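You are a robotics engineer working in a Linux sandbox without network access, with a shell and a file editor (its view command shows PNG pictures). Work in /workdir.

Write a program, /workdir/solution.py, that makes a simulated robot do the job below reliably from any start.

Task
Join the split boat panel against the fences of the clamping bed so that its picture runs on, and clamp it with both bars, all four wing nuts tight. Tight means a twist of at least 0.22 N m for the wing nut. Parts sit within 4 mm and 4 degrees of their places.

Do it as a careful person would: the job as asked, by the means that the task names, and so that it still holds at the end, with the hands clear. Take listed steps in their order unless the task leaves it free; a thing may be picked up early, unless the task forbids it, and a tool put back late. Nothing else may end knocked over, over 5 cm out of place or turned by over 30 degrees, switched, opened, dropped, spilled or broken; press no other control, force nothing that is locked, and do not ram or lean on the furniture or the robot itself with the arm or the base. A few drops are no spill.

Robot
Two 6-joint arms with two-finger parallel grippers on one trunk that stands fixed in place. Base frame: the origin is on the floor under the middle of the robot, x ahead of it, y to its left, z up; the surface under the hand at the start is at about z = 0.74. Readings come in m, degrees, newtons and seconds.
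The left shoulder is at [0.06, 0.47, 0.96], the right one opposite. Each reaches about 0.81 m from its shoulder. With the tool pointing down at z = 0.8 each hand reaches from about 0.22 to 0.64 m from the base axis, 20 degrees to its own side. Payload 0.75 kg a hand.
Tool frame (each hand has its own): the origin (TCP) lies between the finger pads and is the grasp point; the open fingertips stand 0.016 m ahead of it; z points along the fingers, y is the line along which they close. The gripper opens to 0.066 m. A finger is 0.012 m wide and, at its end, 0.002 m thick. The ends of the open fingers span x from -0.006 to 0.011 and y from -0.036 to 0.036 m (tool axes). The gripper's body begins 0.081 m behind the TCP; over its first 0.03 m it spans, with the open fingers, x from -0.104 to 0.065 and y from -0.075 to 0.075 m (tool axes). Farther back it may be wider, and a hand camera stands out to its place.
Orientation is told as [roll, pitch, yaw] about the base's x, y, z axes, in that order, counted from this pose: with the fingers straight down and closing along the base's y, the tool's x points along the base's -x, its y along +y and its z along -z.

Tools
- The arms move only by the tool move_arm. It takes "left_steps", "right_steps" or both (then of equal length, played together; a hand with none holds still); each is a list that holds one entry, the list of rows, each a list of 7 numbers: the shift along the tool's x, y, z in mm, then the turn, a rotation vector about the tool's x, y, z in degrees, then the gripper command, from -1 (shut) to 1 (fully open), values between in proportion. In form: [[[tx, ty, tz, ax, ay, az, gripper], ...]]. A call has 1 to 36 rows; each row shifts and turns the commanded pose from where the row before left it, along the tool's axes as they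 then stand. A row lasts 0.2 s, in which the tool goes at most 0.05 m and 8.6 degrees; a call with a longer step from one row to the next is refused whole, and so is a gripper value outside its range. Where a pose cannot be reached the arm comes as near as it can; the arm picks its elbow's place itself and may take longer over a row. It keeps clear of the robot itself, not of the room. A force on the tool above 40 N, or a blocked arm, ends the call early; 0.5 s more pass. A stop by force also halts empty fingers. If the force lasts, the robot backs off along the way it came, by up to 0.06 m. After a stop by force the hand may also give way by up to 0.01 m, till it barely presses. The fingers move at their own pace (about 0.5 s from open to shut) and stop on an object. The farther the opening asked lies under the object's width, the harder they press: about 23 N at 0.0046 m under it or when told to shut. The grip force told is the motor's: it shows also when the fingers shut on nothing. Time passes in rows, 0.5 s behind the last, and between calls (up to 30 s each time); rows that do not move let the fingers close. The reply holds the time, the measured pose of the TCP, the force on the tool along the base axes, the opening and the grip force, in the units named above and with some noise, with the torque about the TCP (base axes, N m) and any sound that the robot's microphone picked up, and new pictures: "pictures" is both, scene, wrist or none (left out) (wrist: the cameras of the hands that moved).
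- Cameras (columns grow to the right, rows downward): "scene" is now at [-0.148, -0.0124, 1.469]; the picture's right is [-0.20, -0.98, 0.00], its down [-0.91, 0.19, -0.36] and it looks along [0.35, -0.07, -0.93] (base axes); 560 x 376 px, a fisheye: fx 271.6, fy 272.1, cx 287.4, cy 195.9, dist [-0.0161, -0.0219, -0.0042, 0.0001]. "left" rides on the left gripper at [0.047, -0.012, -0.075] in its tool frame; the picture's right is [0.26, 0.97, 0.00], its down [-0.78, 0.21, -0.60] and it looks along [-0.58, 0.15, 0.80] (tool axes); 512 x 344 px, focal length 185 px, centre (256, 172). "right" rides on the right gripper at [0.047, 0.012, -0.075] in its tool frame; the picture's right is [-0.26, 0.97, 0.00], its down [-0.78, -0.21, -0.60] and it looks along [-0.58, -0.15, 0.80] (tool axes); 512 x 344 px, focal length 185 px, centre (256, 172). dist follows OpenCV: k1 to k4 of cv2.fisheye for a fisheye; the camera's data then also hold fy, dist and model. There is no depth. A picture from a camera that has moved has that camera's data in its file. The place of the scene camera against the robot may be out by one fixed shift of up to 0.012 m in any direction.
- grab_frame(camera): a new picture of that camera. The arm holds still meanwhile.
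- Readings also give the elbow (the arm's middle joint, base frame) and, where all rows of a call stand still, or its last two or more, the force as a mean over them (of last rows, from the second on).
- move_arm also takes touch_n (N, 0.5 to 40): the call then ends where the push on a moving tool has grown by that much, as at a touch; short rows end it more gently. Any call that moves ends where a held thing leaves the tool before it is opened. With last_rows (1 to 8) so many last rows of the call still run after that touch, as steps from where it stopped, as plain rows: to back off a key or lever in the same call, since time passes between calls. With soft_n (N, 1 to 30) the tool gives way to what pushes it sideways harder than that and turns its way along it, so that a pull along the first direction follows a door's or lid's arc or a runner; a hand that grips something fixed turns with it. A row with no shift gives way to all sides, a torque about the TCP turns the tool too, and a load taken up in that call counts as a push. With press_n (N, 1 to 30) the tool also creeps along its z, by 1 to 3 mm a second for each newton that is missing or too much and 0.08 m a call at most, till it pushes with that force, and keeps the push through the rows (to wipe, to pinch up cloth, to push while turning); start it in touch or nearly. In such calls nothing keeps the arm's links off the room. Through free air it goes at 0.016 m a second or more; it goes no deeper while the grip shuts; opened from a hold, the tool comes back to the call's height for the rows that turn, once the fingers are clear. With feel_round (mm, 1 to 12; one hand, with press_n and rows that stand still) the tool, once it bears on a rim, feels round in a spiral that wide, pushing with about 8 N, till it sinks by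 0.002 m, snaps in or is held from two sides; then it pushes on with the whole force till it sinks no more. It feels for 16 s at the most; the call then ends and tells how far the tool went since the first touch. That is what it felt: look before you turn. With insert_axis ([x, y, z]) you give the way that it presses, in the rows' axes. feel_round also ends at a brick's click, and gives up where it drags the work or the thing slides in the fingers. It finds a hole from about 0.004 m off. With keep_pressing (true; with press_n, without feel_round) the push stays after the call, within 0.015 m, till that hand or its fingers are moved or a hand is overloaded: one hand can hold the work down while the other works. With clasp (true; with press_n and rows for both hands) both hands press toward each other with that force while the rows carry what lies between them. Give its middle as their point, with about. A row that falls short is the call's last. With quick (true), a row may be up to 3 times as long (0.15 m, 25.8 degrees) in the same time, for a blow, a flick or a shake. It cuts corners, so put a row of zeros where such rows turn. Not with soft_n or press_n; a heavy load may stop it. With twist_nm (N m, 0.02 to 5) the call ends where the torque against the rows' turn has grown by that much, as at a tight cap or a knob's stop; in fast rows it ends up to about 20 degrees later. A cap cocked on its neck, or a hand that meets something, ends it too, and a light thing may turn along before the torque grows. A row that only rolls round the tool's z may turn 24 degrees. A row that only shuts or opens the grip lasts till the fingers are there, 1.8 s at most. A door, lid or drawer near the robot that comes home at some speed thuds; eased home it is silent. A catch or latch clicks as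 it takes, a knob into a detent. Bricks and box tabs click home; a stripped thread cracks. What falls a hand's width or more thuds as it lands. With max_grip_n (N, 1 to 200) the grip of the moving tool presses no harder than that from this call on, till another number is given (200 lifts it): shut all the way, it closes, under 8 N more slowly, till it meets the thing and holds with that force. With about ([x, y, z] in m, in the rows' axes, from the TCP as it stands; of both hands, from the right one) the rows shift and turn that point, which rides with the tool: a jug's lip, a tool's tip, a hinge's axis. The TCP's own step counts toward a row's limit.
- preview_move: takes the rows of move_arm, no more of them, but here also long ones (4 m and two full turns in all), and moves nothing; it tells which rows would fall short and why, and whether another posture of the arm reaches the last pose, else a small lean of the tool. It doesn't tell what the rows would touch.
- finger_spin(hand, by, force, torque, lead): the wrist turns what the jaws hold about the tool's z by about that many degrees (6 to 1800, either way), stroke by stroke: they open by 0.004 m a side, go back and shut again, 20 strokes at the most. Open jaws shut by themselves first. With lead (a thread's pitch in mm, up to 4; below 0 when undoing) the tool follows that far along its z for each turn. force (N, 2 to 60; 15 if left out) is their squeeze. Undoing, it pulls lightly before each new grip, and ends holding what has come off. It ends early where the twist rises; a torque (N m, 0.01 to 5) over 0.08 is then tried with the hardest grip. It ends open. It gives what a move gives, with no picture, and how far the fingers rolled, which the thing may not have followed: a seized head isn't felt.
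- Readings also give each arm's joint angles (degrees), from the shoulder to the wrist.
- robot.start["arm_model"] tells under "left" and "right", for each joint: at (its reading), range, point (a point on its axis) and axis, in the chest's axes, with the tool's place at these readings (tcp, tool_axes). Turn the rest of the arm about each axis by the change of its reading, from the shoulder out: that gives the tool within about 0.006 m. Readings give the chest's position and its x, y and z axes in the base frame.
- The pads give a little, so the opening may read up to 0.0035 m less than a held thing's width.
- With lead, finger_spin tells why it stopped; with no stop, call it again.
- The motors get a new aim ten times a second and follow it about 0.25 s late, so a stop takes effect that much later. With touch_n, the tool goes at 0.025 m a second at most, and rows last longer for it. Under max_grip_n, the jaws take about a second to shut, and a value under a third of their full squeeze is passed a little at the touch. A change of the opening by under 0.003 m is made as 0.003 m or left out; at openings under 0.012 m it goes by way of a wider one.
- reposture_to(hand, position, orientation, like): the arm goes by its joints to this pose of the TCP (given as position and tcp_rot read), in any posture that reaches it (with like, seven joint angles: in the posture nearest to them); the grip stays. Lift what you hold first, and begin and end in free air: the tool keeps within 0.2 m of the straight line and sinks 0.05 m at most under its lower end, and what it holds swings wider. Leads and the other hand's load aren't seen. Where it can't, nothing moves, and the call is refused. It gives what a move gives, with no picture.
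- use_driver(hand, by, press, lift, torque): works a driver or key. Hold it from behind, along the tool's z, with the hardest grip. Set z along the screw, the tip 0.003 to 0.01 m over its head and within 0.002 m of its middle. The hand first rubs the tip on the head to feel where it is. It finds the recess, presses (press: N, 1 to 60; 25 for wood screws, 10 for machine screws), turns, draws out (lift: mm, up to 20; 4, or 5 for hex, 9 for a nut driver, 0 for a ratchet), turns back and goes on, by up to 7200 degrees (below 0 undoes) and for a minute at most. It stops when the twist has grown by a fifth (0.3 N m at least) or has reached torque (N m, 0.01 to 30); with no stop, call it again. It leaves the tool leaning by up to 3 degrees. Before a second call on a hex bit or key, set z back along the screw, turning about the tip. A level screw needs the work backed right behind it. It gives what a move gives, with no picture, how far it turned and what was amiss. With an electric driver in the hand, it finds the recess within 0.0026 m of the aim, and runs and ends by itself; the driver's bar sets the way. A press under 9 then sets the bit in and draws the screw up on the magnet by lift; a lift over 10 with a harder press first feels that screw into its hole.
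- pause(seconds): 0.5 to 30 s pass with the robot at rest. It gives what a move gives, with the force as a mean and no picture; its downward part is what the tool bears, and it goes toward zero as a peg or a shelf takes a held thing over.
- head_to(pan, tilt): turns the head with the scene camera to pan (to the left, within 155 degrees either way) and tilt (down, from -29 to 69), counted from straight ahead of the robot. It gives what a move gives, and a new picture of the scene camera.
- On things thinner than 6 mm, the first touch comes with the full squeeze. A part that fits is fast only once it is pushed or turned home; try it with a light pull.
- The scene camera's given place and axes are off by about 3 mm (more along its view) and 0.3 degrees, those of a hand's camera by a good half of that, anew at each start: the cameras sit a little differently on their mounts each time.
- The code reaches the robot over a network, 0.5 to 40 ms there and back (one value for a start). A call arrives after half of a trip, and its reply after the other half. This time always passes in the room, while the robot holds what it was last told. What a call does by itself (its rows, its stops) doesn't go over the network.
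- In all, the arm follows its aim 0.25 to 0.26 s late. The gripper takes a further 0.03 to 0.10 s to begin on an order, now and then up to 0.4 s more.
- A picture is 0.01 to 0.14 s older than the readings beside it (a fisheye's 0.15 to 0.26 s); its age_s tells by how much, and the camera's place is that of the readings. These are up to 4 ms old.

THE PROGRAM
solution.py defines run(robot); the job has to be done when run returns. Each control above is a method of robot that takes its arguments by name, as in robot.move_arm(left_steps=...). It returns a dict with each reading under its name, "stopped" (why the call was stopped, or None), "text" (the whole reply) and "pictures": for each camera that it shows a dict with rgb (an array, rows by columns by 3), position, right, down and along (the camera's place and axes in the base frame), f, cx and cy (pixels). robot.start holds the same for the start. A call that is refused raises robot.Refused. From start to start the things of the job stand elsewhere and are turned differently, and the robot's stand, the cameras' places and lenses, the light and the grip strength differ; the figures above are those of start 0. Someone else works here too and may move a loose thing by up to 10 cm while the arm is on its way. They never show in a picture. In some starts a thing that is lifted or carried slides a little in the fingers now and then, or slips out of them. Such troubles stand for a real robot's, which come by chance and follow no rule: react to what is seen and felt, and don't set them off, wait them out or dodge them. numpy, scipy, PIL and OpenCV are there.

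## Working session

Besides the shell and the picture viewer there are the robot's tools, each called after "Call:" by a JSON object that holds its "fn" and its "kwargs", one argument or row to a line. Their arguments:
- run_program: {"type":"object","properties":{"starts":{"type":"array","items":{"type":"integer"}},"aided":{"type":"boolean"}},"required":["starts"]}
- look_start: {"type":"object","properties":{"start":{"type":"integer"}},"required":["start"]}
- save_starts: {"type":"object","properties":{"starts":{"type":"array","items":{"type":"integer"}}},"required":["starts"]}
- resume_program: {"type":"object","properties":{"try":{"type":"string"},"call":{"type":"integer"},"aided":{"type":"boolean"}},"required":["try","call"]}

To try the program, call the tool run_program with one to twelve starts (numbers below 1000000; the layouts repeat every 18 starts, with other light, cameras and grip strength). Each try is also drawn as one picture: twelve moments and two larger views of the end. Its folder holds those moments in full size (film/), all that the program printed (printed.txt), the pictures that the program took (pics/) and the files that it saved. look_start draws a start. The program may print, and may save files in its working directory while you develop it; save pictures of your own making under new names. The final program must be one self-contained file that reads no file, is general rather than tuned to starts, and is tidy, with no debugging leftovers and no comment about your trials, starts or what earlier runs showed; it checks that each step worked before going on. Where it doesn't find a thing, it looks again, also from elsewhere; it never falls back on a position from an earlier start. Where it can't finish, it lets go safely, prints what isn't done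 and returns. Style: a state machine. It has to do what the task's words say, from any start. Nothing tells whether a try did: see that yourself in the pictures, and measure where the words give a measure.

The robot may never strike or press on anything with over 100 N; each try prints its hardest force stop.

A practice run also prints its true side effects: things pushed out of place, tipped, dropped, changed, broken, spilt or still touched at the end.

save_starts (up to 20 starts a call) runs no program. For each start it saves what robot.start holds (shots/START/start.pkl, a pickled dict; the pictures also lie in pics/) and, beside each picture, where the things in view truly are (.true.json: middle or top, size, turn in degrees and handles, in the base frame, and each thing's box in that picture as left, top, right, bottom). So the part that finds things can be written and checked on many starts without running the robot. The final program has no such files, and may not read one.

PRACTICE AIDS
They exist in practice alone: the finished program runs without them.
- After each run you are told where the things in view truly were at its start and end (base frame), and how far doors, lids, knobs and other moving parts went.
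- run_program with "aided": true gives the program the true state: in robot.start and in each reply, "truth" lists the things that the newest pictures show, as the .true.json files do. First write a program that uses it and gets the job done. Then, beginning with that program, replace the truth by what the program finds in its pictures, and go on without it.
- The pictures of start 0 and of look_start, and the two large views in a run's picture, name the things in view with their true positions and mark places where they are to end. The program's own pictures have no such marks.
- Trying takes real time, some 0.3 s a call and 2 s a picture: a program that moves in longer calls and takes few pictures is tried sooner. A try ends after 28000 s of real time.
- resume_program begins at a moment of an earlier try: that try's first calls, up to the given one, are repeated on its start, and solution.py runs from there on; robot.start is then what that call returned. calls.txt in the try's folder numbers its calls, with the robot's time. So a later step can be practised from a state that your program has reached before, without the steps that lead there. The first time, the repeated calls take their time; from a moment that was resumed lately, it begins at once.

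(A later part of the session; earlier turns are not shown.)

```bash
cd /workdir; cat src/55_keep.py src/60_plan.py src/65_hands.py src/90_job.py
```

```text
# ------------------------------------------------------------------------ keeping track of things

SURVEY = np.array([(-150, 170, 10), (0, 250, 10), (60, 400, 10), (-90, 400, 10)]) * MM
LEAST_WORTH = {NUT: 0.8, BAR: 0.62}


def upright_bar(pose):
    """Of a bar's two like poses, the one with its y or z axis up."""
    return pose if pose[2, 1] + pose[2, 2] > 0 else pose @ turn(0, np.pi)


def middle_of(thing):
    return carry(thing.pose, NUT_MIDDLE if thing.model is NUT else np.zeros(3))


class Lookout(Cell):
    """Finds the loose things and measures where they are."""

    def identify(self, views, things):
        """Look for things anywhere in these pictures."""
        def accept(thing, fit):
            if fit and fit.worth > LEAST_WORTH.get(thing.model, 0.55):
                thing.pose, thing.known = upright_bar(fit.pose) if thing.model is BAR else fit.pose, True

        for thing in things:
            if not thing.known and thing.model is not NUT:
                fits = fit_long(views, thing.model, self.placed(), (0, 90) if thing.model is BAR else (0,))
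                accept(thing, max(fits, key=lambda fit: fit.worth, default=None))
        nuts = [thing for thing in things if thing.model is NUT and not thing.known]
        for spot in nut_spots(views, self.placed())[:12] if nuts else ():
            fit = fit_nut(views, spot, self.placed())
            if fit and all(np.linalg.norm(carry(fit.pose, NUT_MIDDLE) - middle_of(other)) > 16 * MM
                           for other in self.things if other.known and other.model is NUT):
                accept(nuts[0], fit)
            nuts = [nut for nut in nuts if not nut.known]
            if not nuts:
                break

    def survey(self, things, views=(), offset=np.zeros(3)):
        """Look over the whole work place for things."""
        views = list(views)
        for arm, side in zip(self.arms, (1, -1)):
            self.call_on(arm)
            for point in SURVEY:
                views.append(self.look_at(arm, (point + offset) * (1, side, 1), 0.24, views[-1:], wary=True))
        self.identify(views, things)

    def inspect(self, thing, distance, count=2, wary=False):
        """Look for a thing around its last place, from several sides."""
        point = middle_of(thing)
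        point[2] = from_above(self.placed(thing), point)[0] + 10 * MM
        arm, views = self.call_on(self.nearest_arm(point)), []
        for _ in range(count):
            views.append(self.look_at(arm, point, distance, views, wary))
        thing.known = False
        self.identify(views, [thing])
        thing.close = thing.known and not wary

    def search(self, thing):
        """Find a thing again: first around where it was last, then everywhere."""
        if thing.pose is not None:
            self.inspect(thing, 0.24, 3, wary=True)
        for offset in np.array([(0, 0, 0), (70, -90, 0), (-60, 70, 0)]) * MM:
            if not thing.known:
                self.survey([thing], offset=offset)
        if not thing.known:
            raise Trouble(f'the {thing.name} is not to be seen')

    def track(self, thing, views, millimetres=(5, 5, 1.5), degrees=(2, 1, 3)):
        """Measure a thing that should lie near its known place; the doubts are along its level axes."""
        level_axes = level(*thing.pose[:3, 3], heading(thing.pose[:3, 0]))
        prior = belief(millimetres, degrees, inverse(level_axes) @ thing.pose)
        scales = (3, 2, 1, 1) if max(millimetres) > 3 else (2, 1, 1)
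        fit = fit_pose(views, thing.model, thing.pose, prior, self.placed(thing), scales)
        thing.known = fit.share > 0.42 and fit.count > 15
        if not thing.known:
            raise Trouble(f'the {thing.name} is not where it was')
        thing.pose = fit.pose

    def register(self, arm, view):
        """Trim an arm's calibration, till it next travels, so that the bed is where a picture shows it."""
        about_eye = inverse(view.pose)
        prior = np.linalg.inv(sum(np.linalg.inv(part) for part in (belief(1.5, 0.1), belief(1, 0.4, about_eye))))
        fit = fit_pose([view], BENCH, ORIGIN, prior, self.placed()[1:])
        if fit.count > 25:
            arm.base, view.pose = inverse(fit.pose) @ arm.base, inverse(fit.pose) @ view.pose
        return view

    def measure_grip(self, arm, view):
        """See how the load sits between the fingers."""
        thing = arm.load
        prior = belief((4, 1, 4), (1.5, 8, 1.5 if thing.model is not NUT else 6), shift(*-PAD) @ thing.grip)
        fit = fit_pose([view], thing.model, arm.pose @ thing.grip, prior, self.placed(thing), (4, 3, 2, 1, 1))
        if fit.share < 0.3:
            raise Trouble(f'the {thing.name} is not in the fingers as it should be')
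        thing.grip = inverse(arm.pose) @ fit.pose


# ------------------------------------------------------------------------------------ planning

APPROACH = 50 * MM       # how far back along the fingers the hand comes in from
HOVER = 30 * MM          # how far over its place a load is measured


@dataclass
class Hold:
    """A way to hold a thing: the tool's pose in its frame.  Only a firm hold takes it to its place."""
    pose: np.ndarray
    width: float
    cost: float
    firm: bool


@dataclass
class Transfer:
    """One pick and place.  The thing is let go at `release`; on a relay it comes to lie at `rest`."""
    arm: Arm
    hold: Hold
    release: np.ndarray
    rest: np.ndarray


@functools.cache
def holds_of(model):
    def about(place, width, most, cost=0.0, firm=True):
        return [Hold(place @ turn(1, np.pi - lean * DEG) @ turn(2, flip) @ shift(*-PAD), width, cost, firm)
                for lean in range(-most, most + 1, 10) for flip in (0, np.pi)]

    if model is NUT:
        by_boss = about(ORIGIN, 18.6 * MM, 60)
        for hold in by_boss:
            hold.pose[2, 3] += 2.8 * MM - carry(hold.pose, FINGERS[1].corners)[:, 2].min()
        by_wing_tips = about(level(0, 0, 18 * MM, np.pi / 2), 42 * MM, 140, firm=False)
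        by_faces = [about(shift(z=5.5 * MM) @ turn(0, side), 11 * MM, 40, 0.5, False) for side in (-np.pi / 2, np.pi / 2)]
        return sum(by_faces, by_boss + by_wing_tips)
    holds = []
    for roll in (0, np.pi / 2) if model is BAR else (0,):
        x, y, z = carry(turn(0, roll), model.corners).T
        ends = [x.min(), x.max()]
        left, right = ([side(y[x * end > 0]) for end in ends] for side in (np.max, np.min))
        middles = np.add(left, right) / 2
        for along in np.array([0, -15, 15, -30, 30, -45, 45]) * MM:
            place = level(along, np.interp(along, ends, middles), z.max() - 8 * MM, np.diff(middles)[0] / np.ptp(x))
            holds += about(turn(0, -roll) @ place, np.interp(along, ends, np.subtract(left, right)), 60,
                           (along / (30 * MM)) ** 2, firm=not roll)
    return holds


def relays(thing, others):
    """Free flat places for a thing to wait at: (release pose, resting pose, cost)."""
    model = thing.model
    if model is NUT:
        xs, ys, step = (-150, -80, 0), (-330, -260, -195, -60, 0, 60, 195, 260, 330), 30
        half, rim, ways = np.array([24, 24]) * MM, 10 * MM, [(tilt, 0) for tilt in (0, -12, 12, -24, 24)] + [(90, 90)]
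    else:
        xs, ys, step = (-150, -110, -70, -35, 0), (-300, -240, *range(-200, 201, 25), 240, 300), 15
        half, rim, ways = model.high[:2], 9 * MM, [(0, 0)]
        if model is BAR and abs(thing.pose[2, 2]) < 0.7:
            ways += [(36, 0), (144, 0)]
    x, y, yaw = every(xs, ys, range(0, 360, step))
    places = level(x * MM, y * MM, 0, yaw * DEG)
    chart = Chart([], ORIGIN, SEARCHED, 3 * MM)
    relief = from_above(others, chart.spots)[0]

    def heights(reach):
        grid = every(*(np.linspace(-r, r, 2 + int(r / (2 * MM))) for r in reach)).T
        cells = (places[:, None, :2, 3] + grid @ places[:, :2, :2].transpose(0, 2, 1) + SEARCHED) / chart.cell
        return relief[tuple(np.moveaxis(cells.round().astype(int), -1, 0))]

    tops = heights(half + rim).max(1)
    free = (heights(np.minimum(half * 0.6, 14 * MM)).min(1) > tops - 1.5 * MM) & (tops > -1 * MM) & (tops < 45 * MM)
    overhang = np.mean(heights(half) < tops[:, None] - 1.5 * MM, 1)
    found = []
    for place, top, loose in zip(places[free], tops[free], overhang[free]):
        cost = np.linalg.norm(place[:2, 3] - thing.pose[:2, 3]) + 10 * top + 2 * loose
        for tilts in np.array(ways) * DEG:
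            poses = [place @ shift(z=top - carry(stance, model.corners)[:, 2].min()) @ stance for stance in turn(0, tilts)]
            found.append((*poses, cost + 4 * np.sin(tilts[0] - tilts[1]) ** 2))
    return found


class Planner(Lookout):
    """Chooses arms, holds and relays that bring a thing to its place."""

    def play_room(self, arm, thing, pose, hold):
        """How much wider than a thing the fingers can open around it; 0 if the hand has no room there."""
        obstacles = self.placed(thing) + [(SURROUNDS, ORIGIN), (thing.model, pose)]
        tool = pose @ hold.pose
        way = [arm.joints(tool @ shift(z=-back)) for back in (0, APPROACH / 3, APPROACH)]
        if arm.joints(shift(z=HOVER) @ tool) is None or any(q is None for q in way):
            return 0
        for extra in np.array([20, 13, 7]) * MM:
            opening = min(hold.width + extra, FULL_OPENING)
            if all(arm.room(q, obstacles, opening) > 1.5 * MM for q in way) and \
                    clearance(carry(tool, PALM.skin), obstacles) > 6 * MM:
                return extra
        return 0

    def strains(self, thing, poses):
        """How awkward each hold is for each arm, with a thing at each of these poses."""
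        tools = np.array([hold.pose for hold in holds_of(thing.model)])
        table = np.zeros((2, len(poses), len(tools)), np.float32)
        for first in range(0, len(poses), 40):
            part = np.array(poses[first:first + 40])[:, None]
            tool = part @ tools
            bottom, hand_bottom = ((pose[..., 2, :3] @ model.corners.T).min(-1) + pose[..., 2, 3]
                                   for pose, model in ((part, thing.model), (tool, PALM)))
            possible = (hand_bottom > bottom + 4 * MM) & (tool[..., 2, 2] < -np.cos(62 * DEG))
            for arm, rows in zip(self.arms, table[:, first:first + 40]):
                sight = tool[possible][:, 2, :3] @ unit(arm.camera[:3, 3] - PAD)
                rows[:], rows[possible] = np.inf, arm.strain(tool[possible]) + 0.8 * (1 - sight)
        return table

    def plan(self, thing, goals):
        """The transfers of the easiest way to one of the goals, which are given as (pose, cost)."""
        holds = holds_of(thing.model)
        releases, rests, costs = zip(*((pose, None, cost) for pose, cost in goals), *relays(thing, self.placed(thing)))
        starts = (thing.pose, *rests[len(goals):])
        put = self.strains(thing, releases) + np.float32(costs)[:, None]
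        put[:, :len(goals)] += np.where([hold.firm for hold in holds], 0.5 * put[:, :len(goals)], np.inf)
        get = self.strains(thing, starts) + np.float32([4 + hold.cost for hold in holds])

        @functools.cache
        def clear(taking, a, k, h):
            table, poses = (get, starts) if taking else (put, releases)
            extra = self.play_room(self.arms[a], thing, poses[k], holds[h])
            table[a, k, h] += np.inf if not extra else 0.7 * (taking and extra < 10 * MM)
            return extra > 0

        for a, h in np.argwhere(np.isfinite(get[:, 0])):
            clear(True, a, 0, h)
        for _ in range(600):
            ahead = np.where(np.arange(len(releases)) < len(goals), 0, np.inf).astype(np.float32)
            for _ in range(4):
                onward = put + ahead[:, None]
                totals = get + onward.min(1)[:, None]
                ahead[len(goals):] = totals.min((0, 2))[1:]
            if not np.isfinite(totals[:, 0].min()):
                break
            steps, start = [], 0
            while len(steps) < 4:
                a, h = np.unravel_index(totals[:, start].argmin(), totals[:, start].shape)
                k = onward[a, :, h].argmin()
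                if not clear(True, a, start, h) & clear(False, a, k, h):
                    break
                steps.append(Transfer(self.arms[a], holds[h], releases[k], rests[k]))
                if k < len(goals):
                    return steps
                start = k - len(goals) + 1
        raise Trouble(f'neither arm can bring the {thing.name} to its place')


# ------------------------------------------------------------------------------------ handling

class Hands(Planner):
    """Takes, carries, sets down and pushes things."""

    def take(self, arm, thing, hold):
        self.call_on(arm)
        for _ in range(3):
            expected, extra = thing.pose, self.play_room(arm, thing, thing.pose, hold)
            if not extra:
                raise Trouble(f'there is no room to take the {thing.name} that way')
            arm.opening = min(hold.width + extra, FULL_OPENING)
            self.travel(arm, arm.joints(thing.pose @ hold.pose @ shift(z=-APPROACH)), rest=2)
            self.track(thing, [self.look(arm)])
            if apart(expected, thing.pose)[0] < 8 * MM:
                break
        tool = thing.pose @ hold.pose
        arm.settle(tool @ shift(z=-18 * MM), 3 * MM)
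        arm.settle(tool, tries=2)
        miss = (inverse(arm.pose) @ tool)[:3, 3]
        arm.grip(0)
        if abs(arm.width + 1.5 * MM - hold.width) > 4 * MM:
            thing.known = False
            arm.grip(min(hold.width + extra, FULL_OPENING))
            raise Trouble(f'the fingers did not close on the {thing.name} as they should')
        arm.load, thing.grip = thing, shift(miss[0], 0, miss[2]) @ inverse(hold.pose)
        arm.slide(shift(z=HOVER) @ arm.pose, 12 * MM)

    def bring(self, arm, pose):
        """Carry the load to a pose in the air, and see how it sits in the hand there."""
        self.travel(arm, arm.joints(pose @ inverse(arm.load.grip), 1 * DEG), rest=2)
        self.measure_grip(arm, self.register(arm, self.look(arm)))

    def set_down(self, arm, release, rest, snug=np.zeros(3)):
        """Lower the load to a pose, slide it on by `snug` and let go; it should then lie at `rest`."""
        self.bring(arm, shift(z=HOVER) @ release)
        tool = release @ inverse(arm.load.grip)
        arm.settle(shift(z=12 * MM) @ tool, 2.5 * MM)
        arm.settle(shift(z=1 * MM) @ tool, tries=2)
        arm.slide(shift(*snug - 1 * MM * Z) @ tool, 3 * MM, rest=1, touching=True)
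        miss = (arm.pose @ arm.load.grip)[:2, 3] - release[:2, 3]
        self.let_go(arm, shift(*miss) @ rest)

    def let_go(self, arm, rest, extra=8 * MM):
        thing, arm.load = arm.load, None
        thing.pose = rest
        arm.grip(min(arm.width + 1.5 * MM + extra, FULL_OPENING))
        self.withdraw(arm)

    def withdraw(self, arm):
        """Draw the fingers back the way they point."""
        arm.slide(arm.pose @ shift(z=-35 * MM), 15 * MM)

    def pushers(self, thing, point, way, distance):
        """Arms and poses in which the shut fingertips touch a point on a thing's side, the easiest first."""
        tips = np.concatenate([finger.skin for finger in FINGERS.values()])
        obstacles, found = self.placed(thing) + [(SURROUNDS, ORIGIN)], []
        for azimuth, lean, roll in every(range(-90, 91, 30), (0, 15, 30, 45), range(-180, 180, 45)).T * DEG:
            tool = aim(np.zeros(3), heading(way) + azimuth, lean, roll)
            points = carry(tool, tips)
            points[:, 2] -= (lowest := points[:, 2].min())
            front = max(points[points[:, 2] < 14 * MM], key=lambda spot: spot @ way)
            tool = shift(*point - (front[0], front[1], lowest + 3 * MM)) @ tool
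            for arm in self.arms:
                strain = max(arm.strain(shift(*way * along) @ tool) for along in (-8 * MM, distance + 8 * MM))
                travel = np.abs((arm.reach(tool)[0] - arm.q) * LEVERS).max()
                if np.isfinite(strain):
                    found.append((strain + 0.4 * travel + 0.2 * abs(azimuth), arm, tool))
        for _, arm, tool in sorted(found, key=lambda option: option[0]):
            start = shift(*-way * 6 * MM) @ tool
            way_in = [arm.joints(pose) for pose in (shift(z=HOVER) @ start, start, shift(*way * distance) @ tool)]
            if all(q is not None and arm.room(q, obstacles, 0) > 4 * MM for q in way_in):
                yield arm, tool

    def push(self, thing, point, way, distance, beyond):
        """Push a point on a thing's side by a distance, to a stop, aiming a little beyond it."""
        arm, tool = next(self.pushers(thing, carry(thing.pose, point), way, distance), (None, None))
        if arm is None:
            raise Trouble(f'neither arm can push the {thing.name}')
        self.call_on(arm).opening = 0
        start, end = shift(*-way * 6 * MM) @ tool, shift(*way * distance) @ tool
        self.travel(arm, arm.joints(shift(z=HOVER) @ start), rest=1)
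        arm.settle(shift(z=15 * MM) @ start, 3 * MM)
        arm.settle(start, 2 * MM, 2)
        for more in (0, 2.5 * MM):
            arm.slide(shift(*way * (beyond + more)) @ end, 5 * MM, rest=1, touching=True)
            if (arm.pose[:3, 3] - end[:3, 3]) @ way > 0:
                break
        arm.slide(shift(*-way * 6 * MM) @ end, 10 * MM)
        arm.slide(shift(*-way * 6 * MM + HOVER * Z) @ end)
        thing.pose = shift(*way * distance) @ thing.pose
        return arm


# ------------------------------------------------------------------------------------- the job

MOST_TROUBLES = 20


def piece_error(piece):
    """A piece's shift from its place and its turn from there."""
    home = PIECES[piece.name][1]
    return piece.pose[:3, 3] - home[:3, 3], to_six(inverse(home) @ piece.pose)[3:]


def is_joined(piece):
    offset, turned = piece_error(piece)
    return np.linalg.norm(offset) < 2 * MM and np.linalg.norm(turned) < 1.5 * DEG


def is_in_lane(piece):
    """Whether a piece lies flat on the bed where pushing will bring it home."""
    offset, turned = piece_error(piece)
    return -30 * MM < offset[0] and -40 * MM < offset[1] < 3 * MM and offset[0] < 3 * MM \
        and abs(offset[2]) < 2.2 * MM and np.linalg.norm(turned[:2]) < 2.5 * DEG and abs(turned[2]) < 10 * DEG


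class Job:
    """The state machine.  Each state is a method that does one step and returns the next state."""

    def __init__(self, robot):
        self.pieces = [Thing(name, model) for name, (model, _) in PIECES.items()]
        self.bars = [Thing('clamping bar', BAR) for _ in range(2)]
        self.nuts = [Thing('wing nut', NUT) for _ in STUDS]
        self.hands = Hands(robot, self.pieces + self.bars + self.nuts)
        self.thing, self.pushes, self.troubles, self.ready = None, 0, 0, False

    def run(self, state=None):
        state = state or self.get_ready
        while state:
            try:
                state = state()
            except Trouble as trouble:
                print(f'Trouble: {trouble}.')
                self.troubles += 1
                state = self.recover if self.troubles <= MOST_TROUBLES else None

    def get_ready(self):
        self.hands.find_bench()
        self.hands.survey(self.hands.things, self.hands.calibrate())
        self.ready = True
        return self.choose

    def choose(self):
        """Pick the next step from what is known."""
        for self.thing in self.pieces:
            if not self.thing.known:
                return self.search
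            if not is_joined(self.thing):
                return self.push_piece if is_in_lane(self.thing) and self.pushes < 6 else self.lay_piece
            if not self.thing.close:
                return self.check_pieces
        return None

    def search(self):
        self.hands.search(self.thing)
        return self.choose

    def fetch(self, goals):
        """Take the thing up.  Returns the transfer if it goes to a goal; a relay is finished here."""
        step = self.hands.plan(self.thing, goals)[0]
        self.hands.take(step.arm, self.thing, step.hold)
        if step.rest is None:
            return step
        self.hands.set_down(step.arm, step.release, step.rest)
        return None

    def lay_piece(self):
        home = PIECES[self.thing.name][1]
        step = self.fetch([(shift(-6 * MM, -gap * MM) @ home, gap / 30) for gap in (14, 20, 27)])
        if step:
            self.hands.set_down(step.arm, step.release, step.release, 8 * MM * X)
            self.pushes = 0
        return self.choose

    def push_piece(self):
        piece, (offset, turned) = self.thing, piece_error(self.thing)
        outline = piece.model.solids[0].rings[0] * (1, 1, 0)
        if -offset[0] > max(2 * MM, 0.4 * -offset[1]) or (-offset[0] > -offset[1] and abs(turned[2]) < 1 * DEG):
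            point, way = outline[:2].mean(0), X
        else:
            point, way = outline[1:3].mean(0), Y
        self.hands.push(piece, point, way, -offset @ way, (3 + self.pushes) * MM)
        self.pushes += 1
        return self.check_pieces

    def check_pieces(self):
        hands = self.hands
        laid = [piece for piece in self.pieces if piece.known and is_in_lane(piece) or piece is self.thing]
        point = np.mean([piece.pose[:3, 3] for piece in laid], 0)
        arm = min(hands.arms, key=lambda arm: np.linalg.norm(arm.pose[:3, 3] - point))
        view = hands.register(arm, hands.look_at(hands.call_on(arm), point, 0.2))
        for piece in laid:
            hands.track(piece, [view], (4, 4, 1), (1, 0.5, 3))
            piece.close = True
        return self.choose

    def recover(self):
        hands = self.hands
        for arm in hands.arms:
            if arm.load and arm.width < 4 * MM:
                hands.placed()
                arm.load.known, arm.load = False, None
            if arm.load:
                raise NotImplementedError
            if arm.room(arm.q, hands.obstacles(arm)) < 12 * MM:
                hands.withdraw(arm)
        return self.choose if self.ready else self.get_ready


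def run(robot):
    Job(robot).run()
```

```bash
cd /workdir; cat dev/dev.py dev/rp.py dev/dbg.py dev/r1.py dev/p1.py dev/build.sh dev/ed.py dev/mont.py; cat solution.py; ls runs | tail -20; ls runs/018_start21 | head -30; ls runs/018_start21/pics | head
```

```text
"dev-only: tracing and checkpoints around the real program"
from dbg import *
from rec import *
import os
def P(p): return '(%.1f,%.1f,%.1f|%.1f/%.1f)'%(*p[:3,3]/MM,heading(p[:3,0])/DEG,np.arccos(np.clip(p[2,2],-1,1))/DEG)
ROBOT=[None]
def say(*a): r=ROBOT[0]; print('%4d %5.0f'%(r.n,r.t),*a)
def trace(cls,name,before=None,after=None):
    f=getattr(cls,name)
    def g(s,*a,**k):
        if before: before(s,*a,**k)
        r=f(s,*a,**k)
        if after: after(s,r,*a,**k)
        return r
    g.__name__=name; setattr(cls,name,g)
def truth(job,kind):
    r=ROBOT[0]; T=getattr(r,'truth',{}); bed=T.get('clamping bed')
    if not bed: return ''
    b=np.r_[bed[0]['centre'][:2],.752]
    return ' TRUE '+' '.join('(%d,%d,%d|%d/%d)'%(*np.round((np.array(x['centre'])-b)/MM),x['yaw'],x.get('tilt',0)) for x in T.get(kind,[]))
LAST={}
_fit=sol.fit_pose
def fit_pose(*a,**k):
    f=_fit(*a,**k); LAST['fit']=f; return f
sol.fit_pose=fit_pose
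def F(): f=LAST['fit']; return 's%.2f n%d'%(f.share,f.count)
def install():
    trace(Lookout,'identify',after=lambda s,r,v,T:say('identify',*[t.name[:3]+(P(t.pose) if t.known else '?') for t in T]))
    trace(Lookout,'track',after=lambda s,r,t,*a:say('  track',t.name,P(t.pose),F(),truth(s,t.name)))
    trace(Lookout,'register',after=lambda s,r,*a:say('  register',to_six(LAST['fit'].pose)*[1e3,1e3,1e3,57,57,57],F()))
    def mg0(s,arm,v): LAST['grip']=arm.load.grip
    trace(Lookout,'measure_grip',mg0,lambda s,r,arm,v:say('  grip change',to_six(shift(*-PAD)@arm.load.grip@inverse(LAST['grip'])@shift(*PAD))*[1e3,1e3,1e3,57,57,57],F(),'w %.1f'%(arm.width/MM),P(arm.pose@arm.load.grip),truth(s,arm.load.name)))
    def pl(s,r,t,g):
        pose=t.pose; out=[]
        for st in r: out.append('%s w%d %d>%d %s'%(st.arm.side[0],st.hold.width/MM,lean_of(pose@st.hold.pose)/DEG,lean_of(st.release@st.hold.pose)/DEG,P(st.release))); pose=st.rest
        say('plan',t.name,' ; '.join(out))
    trace(Planner,'plan',after=pl)
    trace(Hands,'let_go',lambda s,arm,rest,*a:say('  let go',P(arm.pose@arm.load.grip)))
    trace(Hands,'push',lambda s,t,p,w,d,b:say('push',t.name,w,'%.1f'%(d/MM)),lambda s,r,*a:say('  by',r.side,'lean %d'%(lean_of(r.pose)/DEG)))
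    trace(Arm,'settle',after=lambda s,r,g,*a,**k:VERBOSE and say('    settle',(s.pose[:3,3]-g[:3,3])/MM,'%.1f'%(apart(s.pose,g)[1]/DEG)))
    def ck(job):
        for a in job.hands.arms: assert not a.load
        save(job,ROBOT[0],'c%d'%ROBOT[0].n)
    trace(Job,'choose',ck)
    trace(Job,'recover',lambda s:say('recover',F()))
VERBOSE=True
install()
def start(robot,resume=None,then=None):
    with recorded(robot) as robot:
        ROBOT[0]=robot
        if resume:
            job=load(robot,'/workdir/runs/%s/c%d.ck'%resume); robot.n=resume[1]
            (then or (lambda j:j.run(j.choose)))(job)
        else: Job(robot).run()
        say('END')
"dev-only: replays the replies of an earlier run, for looking into the vision"
import dev, json
from dev import *
class Replay(Rec):
    def __init__(s,run,n=0):
        s.run='/workdir/runs/'+run; s.log={x[0]:x for x in pickle.load(open(s.run+'/log.pkl','rb'))[1]}; s.n=n; s.t=0; s.truth={}
        calls=[k for k,x in sorted(s.log.items()) if x[1] in('grab_frame','head_to')]; files=sorted(glob.glob(s.run+'/pics/*.png'),key=lambda f:int(os.path.basename(f).split('_')[0]))
        s.files=dict(zip(calls[::-1],files[::-1]))
    def reply(s,n):
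        _,name,kw,r=s.log[n]; r={**(s.log[max(k for k in s.log if k<=n and 'time_s' in s.log[k][3])][3]),**r}; r['pictures']={}; s.t=r.get('time_s',0)
        for f in [s.files[n]] if n in s.files else []:
            side=f[:-4].split('_')[-1]; p=json.load(open(f[:-4]+'.json')); p['rgb']=cv2.imread(f)[...,::-1].copy(); r['pictures'][side]=p
        if r.get('truth') and r['pictures']:
            t=r['truth']; t=t['things'] if isinstance(t,dict) else t
            for k in {x['name'] for x in t}: s.truth[k]=[x for x in t if x['name']==k]
        return r
    def __getattr__(s,name):
        def g(**kw):
            s.n+=1; assert s.log[s.n][1]==name,(s.n,name,s.log[s.n][1]); return s.reply(s.n)
        return g
def at(run,n,ck=None):
    "the job of the last checkpoint before call n, with the arms as at call n"
    r=Replay(run,n); ROBOT[0]=r
    ck=ck or max(k for k in (int(os.path.basename(f)[1:-3]) for f in glob.glob(r.run+'/c*.ck')) if k<=n)
    job=load(r,r.run+'/c%d.ck'%ck)
    for a in job.hands.arms: a.take(r.reply(n))
    return job
def view(job,n):
    r=ROBOT[0]; rep=r.reply(n); side=list(rep['pictures'])[0]; arm=job.hands.arms[side=='right']; arm.take(rep); r.n=n-1
    return arm,job.hands.look(arm)
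def looks(run,a,b):
    r=Replay(run); return [n for n in range(a,b+1) if n in r.log and r.log[n][1]=='grab_frame']
def show(ims,cols=2,scale=1): cv2.imwrite('/workdir/v/a.png',mont([np.ascontiguousarray(i[::-1,::-1]) for i in ims],cols,scale))
from sol import *
import sol, pickle, sys, glob, time
from mont import mont
np.set_printoptions(suppress=True,linewidth=200,precision=2)
def draw(view,placed,s=2,others=(),scale=1,box=None):
    im=cv2.resize(view.rgb[...,::-1],None,fx=s,fy=s,interpolation=cv2.INTER_CUBIC)
    for k,(m,p) in enumerate(placed):
        e=find_edges(view,m,p,[*placed[:k],*placed[k+1:],*others],scale,3); uv=view.project(carry(p,e.points))
        good=(e.quality>0.3)&(np.linalg.norm(uv-e.pixels,axis=1)<1.2*scale)
        for a,g in zip(uv,good): cv2.circle(im,tuple((a*s*8-4).astype(int)),7,(0,255,0) if g else (255,0,255),-1,cv2.LINE_AA,3)
    if box is not None:
        c,r=box; x0=int(max(0,c[0]-r)*s); y0=int(max(0,c[1]-r)*s); im=im[y0:y0+int(2*r*s),x0:x0+int(2*r*s)]
    return im
def render(view,placed):
    h,w=view.free.shape; px=np.stack(np.meshgrid(np.arange(w)+.5,np.arange(h)+.5),-1)
    d,c,k=cast(placed,view.pose[:3,3],view.rays(px)); return d.reshape(h,w),c.reshape(h,w,3),k.reshape(h,w)
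def sfm_views(run):
    import t4
    V,_=t4.views(run); out=[]
    for v in V:
        w=View(dict(rgb=v['rgb'],right=v['R'][:,0],down=v['R'][:,1],along=v['R'][:,2],position=v['c'],f=v['f'],cx=v['cx'],cy=v['cy']))
        w.free=~v['mask']; w.read=w.pose.copy(); w.true=frame(v['RR'].T,v['C']); w.side=v['h']; w.st=v['st']; out.append(w)
    return out
from rp import *
ims=[]
job=at('018_start18',86); h=job.hands; arm,v=view(job,86); t=job.pieces[0]
f=sol.fit_pose([v],t.model,t.pose,belief(4,2),h.placed(t),(3,2,1,1)); print(P(f.pose),F()); ims.append(draw(v,[(t.model,f.pose)],1.5,h.placed(t)))
job=at('018_start21',154); h=job.hands; arm,v=view(job,154); t=job.pieces[3]
true=level(-.0045,-.083,.0615,0)@turn(1,-2*DEG)
for g,sc in ((true,(2,1,1)),(true,(4,3,2,1,1)),(shift(-.0057,-.0834,.0569),(1,1))):
    f=sol.fit_pose([v],t.model,g,belief(4,4),h.placed(t),sc); print(P(f.pose),F()); ims.append(draw(v,[(t.model,f.pose)],1.5,h.placed(t)))
show(ims)
from dbg import *
from g1 import BEDS
import re
def layout(s):
    txt=open('/workdir/layouts.txt').read().split('--- ')[1:][s]; out=[]
    for l in txt.split('\n')[1:]:
        m=re.match(r'\s+(.*?)\s*\[(.*?)\] (\S+) (\S+) \[',l)
        if m: out.append((m[1],np.array(eval(m[2])),float(m[3]),float(m[4])))
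    return out
class R: pass
def setup(s):
    r=R(); r.start=pickle.load(open(f'/workdir/shots/{s}/start.pkl','rb')); bed=np.r_[BEDS[s],.752]; T=[]
    for n,p,yaw,tilt in layout(s):
        p=p-bed
        for k,(m,h) in PIECES.items():
            if k.startswith(n): T.append(Thing(k,m,level(*p,(yaw+90)*DEG)@turn(0,tilt*DEG),True))
        if n=='clamping bar': T.append(Thing('bar',BAR,upright_bar(level(*p,yaw*DEG)@turn(0,tilt*DEG)),True))
        if n=='wing nut': T.append(Thing('nut',NUT,level(*p,yaw*DEG)@turn(0,tilt*DEG)@shift(z=-.012),True))
    c=Planner(r,T); c.set_base(shift(*-bed)); return c
def desc(c,t,steps):
    out=[]; pose=t.pose
    for st in steps:
        a,b=pose@st.hold.pose,st.release@st.hold.pose
        out.append('%s %d>%d (%d,%d,%d|%d/%d)'%(st.arm.side[0],lean_of(a)/DEG,lean_of(b)/DEG,*st.release[:3,3]/MM,heading(st.release[:3,0])/DEG,np.arccos(np.clip(st.release[2,2],-1,1))/DEG)); pose=st.rest
    return ' ; '.join(out)
if __name__=='__main__':
  for s in map(int,sys.argv[1:]):
    c=setup(s); print('---',s)
    def go(t,goals):
        t0=time.time()
        try: st=c.plan(t,goals); print('  ',t.name[:5],desc(c,t,st),'%.1fs'%(time.time()-t0)); return st[-1].release
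        except Trouble as e: print('  ',t.name,'FAIL','%.1fs'%(time.time()-t0)); return goals[0][0]
    for n,(m,h) in PIECES.items():
        t=[t for t in c.things if t.name==n][0]; go(t,[(shift(-.005,-g*MM)@h,g/30) for g in (14,20,27)]); t.pose=h
    bars=sorted([t for t in c.things if t.model is BAR],key=lambda t:t.pose[1,3]*(1 if BEDS[s][1]<0 else -1))
    for t,x in zip(bars,(.055,-.055)):
        go(t,[(level(x,0,.079,y*DEG)@turn(0,(k+t)*DEG),(t/6)**2) for y in (90,-90) for k in (0,180) for t in range(-24,25,4)]); t.pose=level(x,0,.05,np.pi/2)
    for side in (1,-1):
        for t,x in zip([t for t in c.things if t.model is NUT and t.pose[1,3]*side>0],(.055,-.055)):
            t.pose=go(t,[(level(x,side*.115,.069,y*DEG),0) for y in range(0,360,15)])
#!/bin/sh
cat /workdir/src/*.py > /workdir/dev/sol.py
def sub(p,*pairs):
    p='/workdir/src/'+p; s=open(p).read()
    for a,b in pairs:
        assert s.count(a)==1,(p,s.count(a),a); s=s.replace(a,b)
    open(p,'w').write(s)
def cut(p,a,b,new):
    p='/workdir/src/'+p; s=open(p).read(); i=s.index(a); j=s.index(b,i) if b else len(s)
    open(p,'w').write(s[:i]+new+s[j:])
import sys,cv2,numpy as np
def mont(ims,cols,scale=1,labels=None):
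    ims=[cv2.resize(i,None,fx=scale,fy=scale,interpolation=cv2.INTER_CUBIC if scale>1 else cv2.INTER_AREA) if scale!=1 else i.copy() for i in ims]
    h=max(i.shape[0] for i in ims); w=max(i.shape[1] for i in ims)
    rows=(len(ims)+cols-1)//cols
    out=np.zeros((rows*h,cols*w,3),np.uint8)
    for k,i in enumerate(ims):
        if labels: cv2.putText(i,str(labels[k]),(3,14),0,0.5,(0,255,255),1)
        out[k//cols*h:k//cols*h+i.shape[0],k%cols*w:k%cols*w+i.shape[1]]=i
    return out
if __name__=='__main__':
    out,cols,scale=sys.argv[1],int(sys.argv[2]),float(sys.argv[3])
    fs=sys.argv[4:]
    ims=[cv2.imread(f) for f in fs]
    ims=[np.ascontiguousarray(i[::-1,::-1]) if i.shape[0]==344 else i for i in ims]
    cv2.imwrite(out,mont(ims,cols,scale,[f.split('/')[-1][:-4] for f in fs]))
import sys; sys.path.insert(0,'/workdir/dev')
import dev
def run(robot): dev.start(robot)
013_start2
014_start2
015_start2
016_start2
017_start0
017_start1
017_start11
017_start13
017_start14
017_start17
017_start3
017_start4
017_start5
017_start6
017_start8
017_start9
018_start18
018_start21
018_start23
018_start26
c105.ck
c121.ck
c129.ck
c144.ck
c161.ck
c170.ck
c60.ck
c73.ck
c81.ck
c96.ck
calls.txt
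film
film.png
log.pkl
out.txt
pics
printed.txt
solution.py
000_left.json
000_left.png
000_right.json
000_right.png
000_scene.json
000_scene.png
004_scene.json
004_scene.png
006_left.json
006_left.png
```

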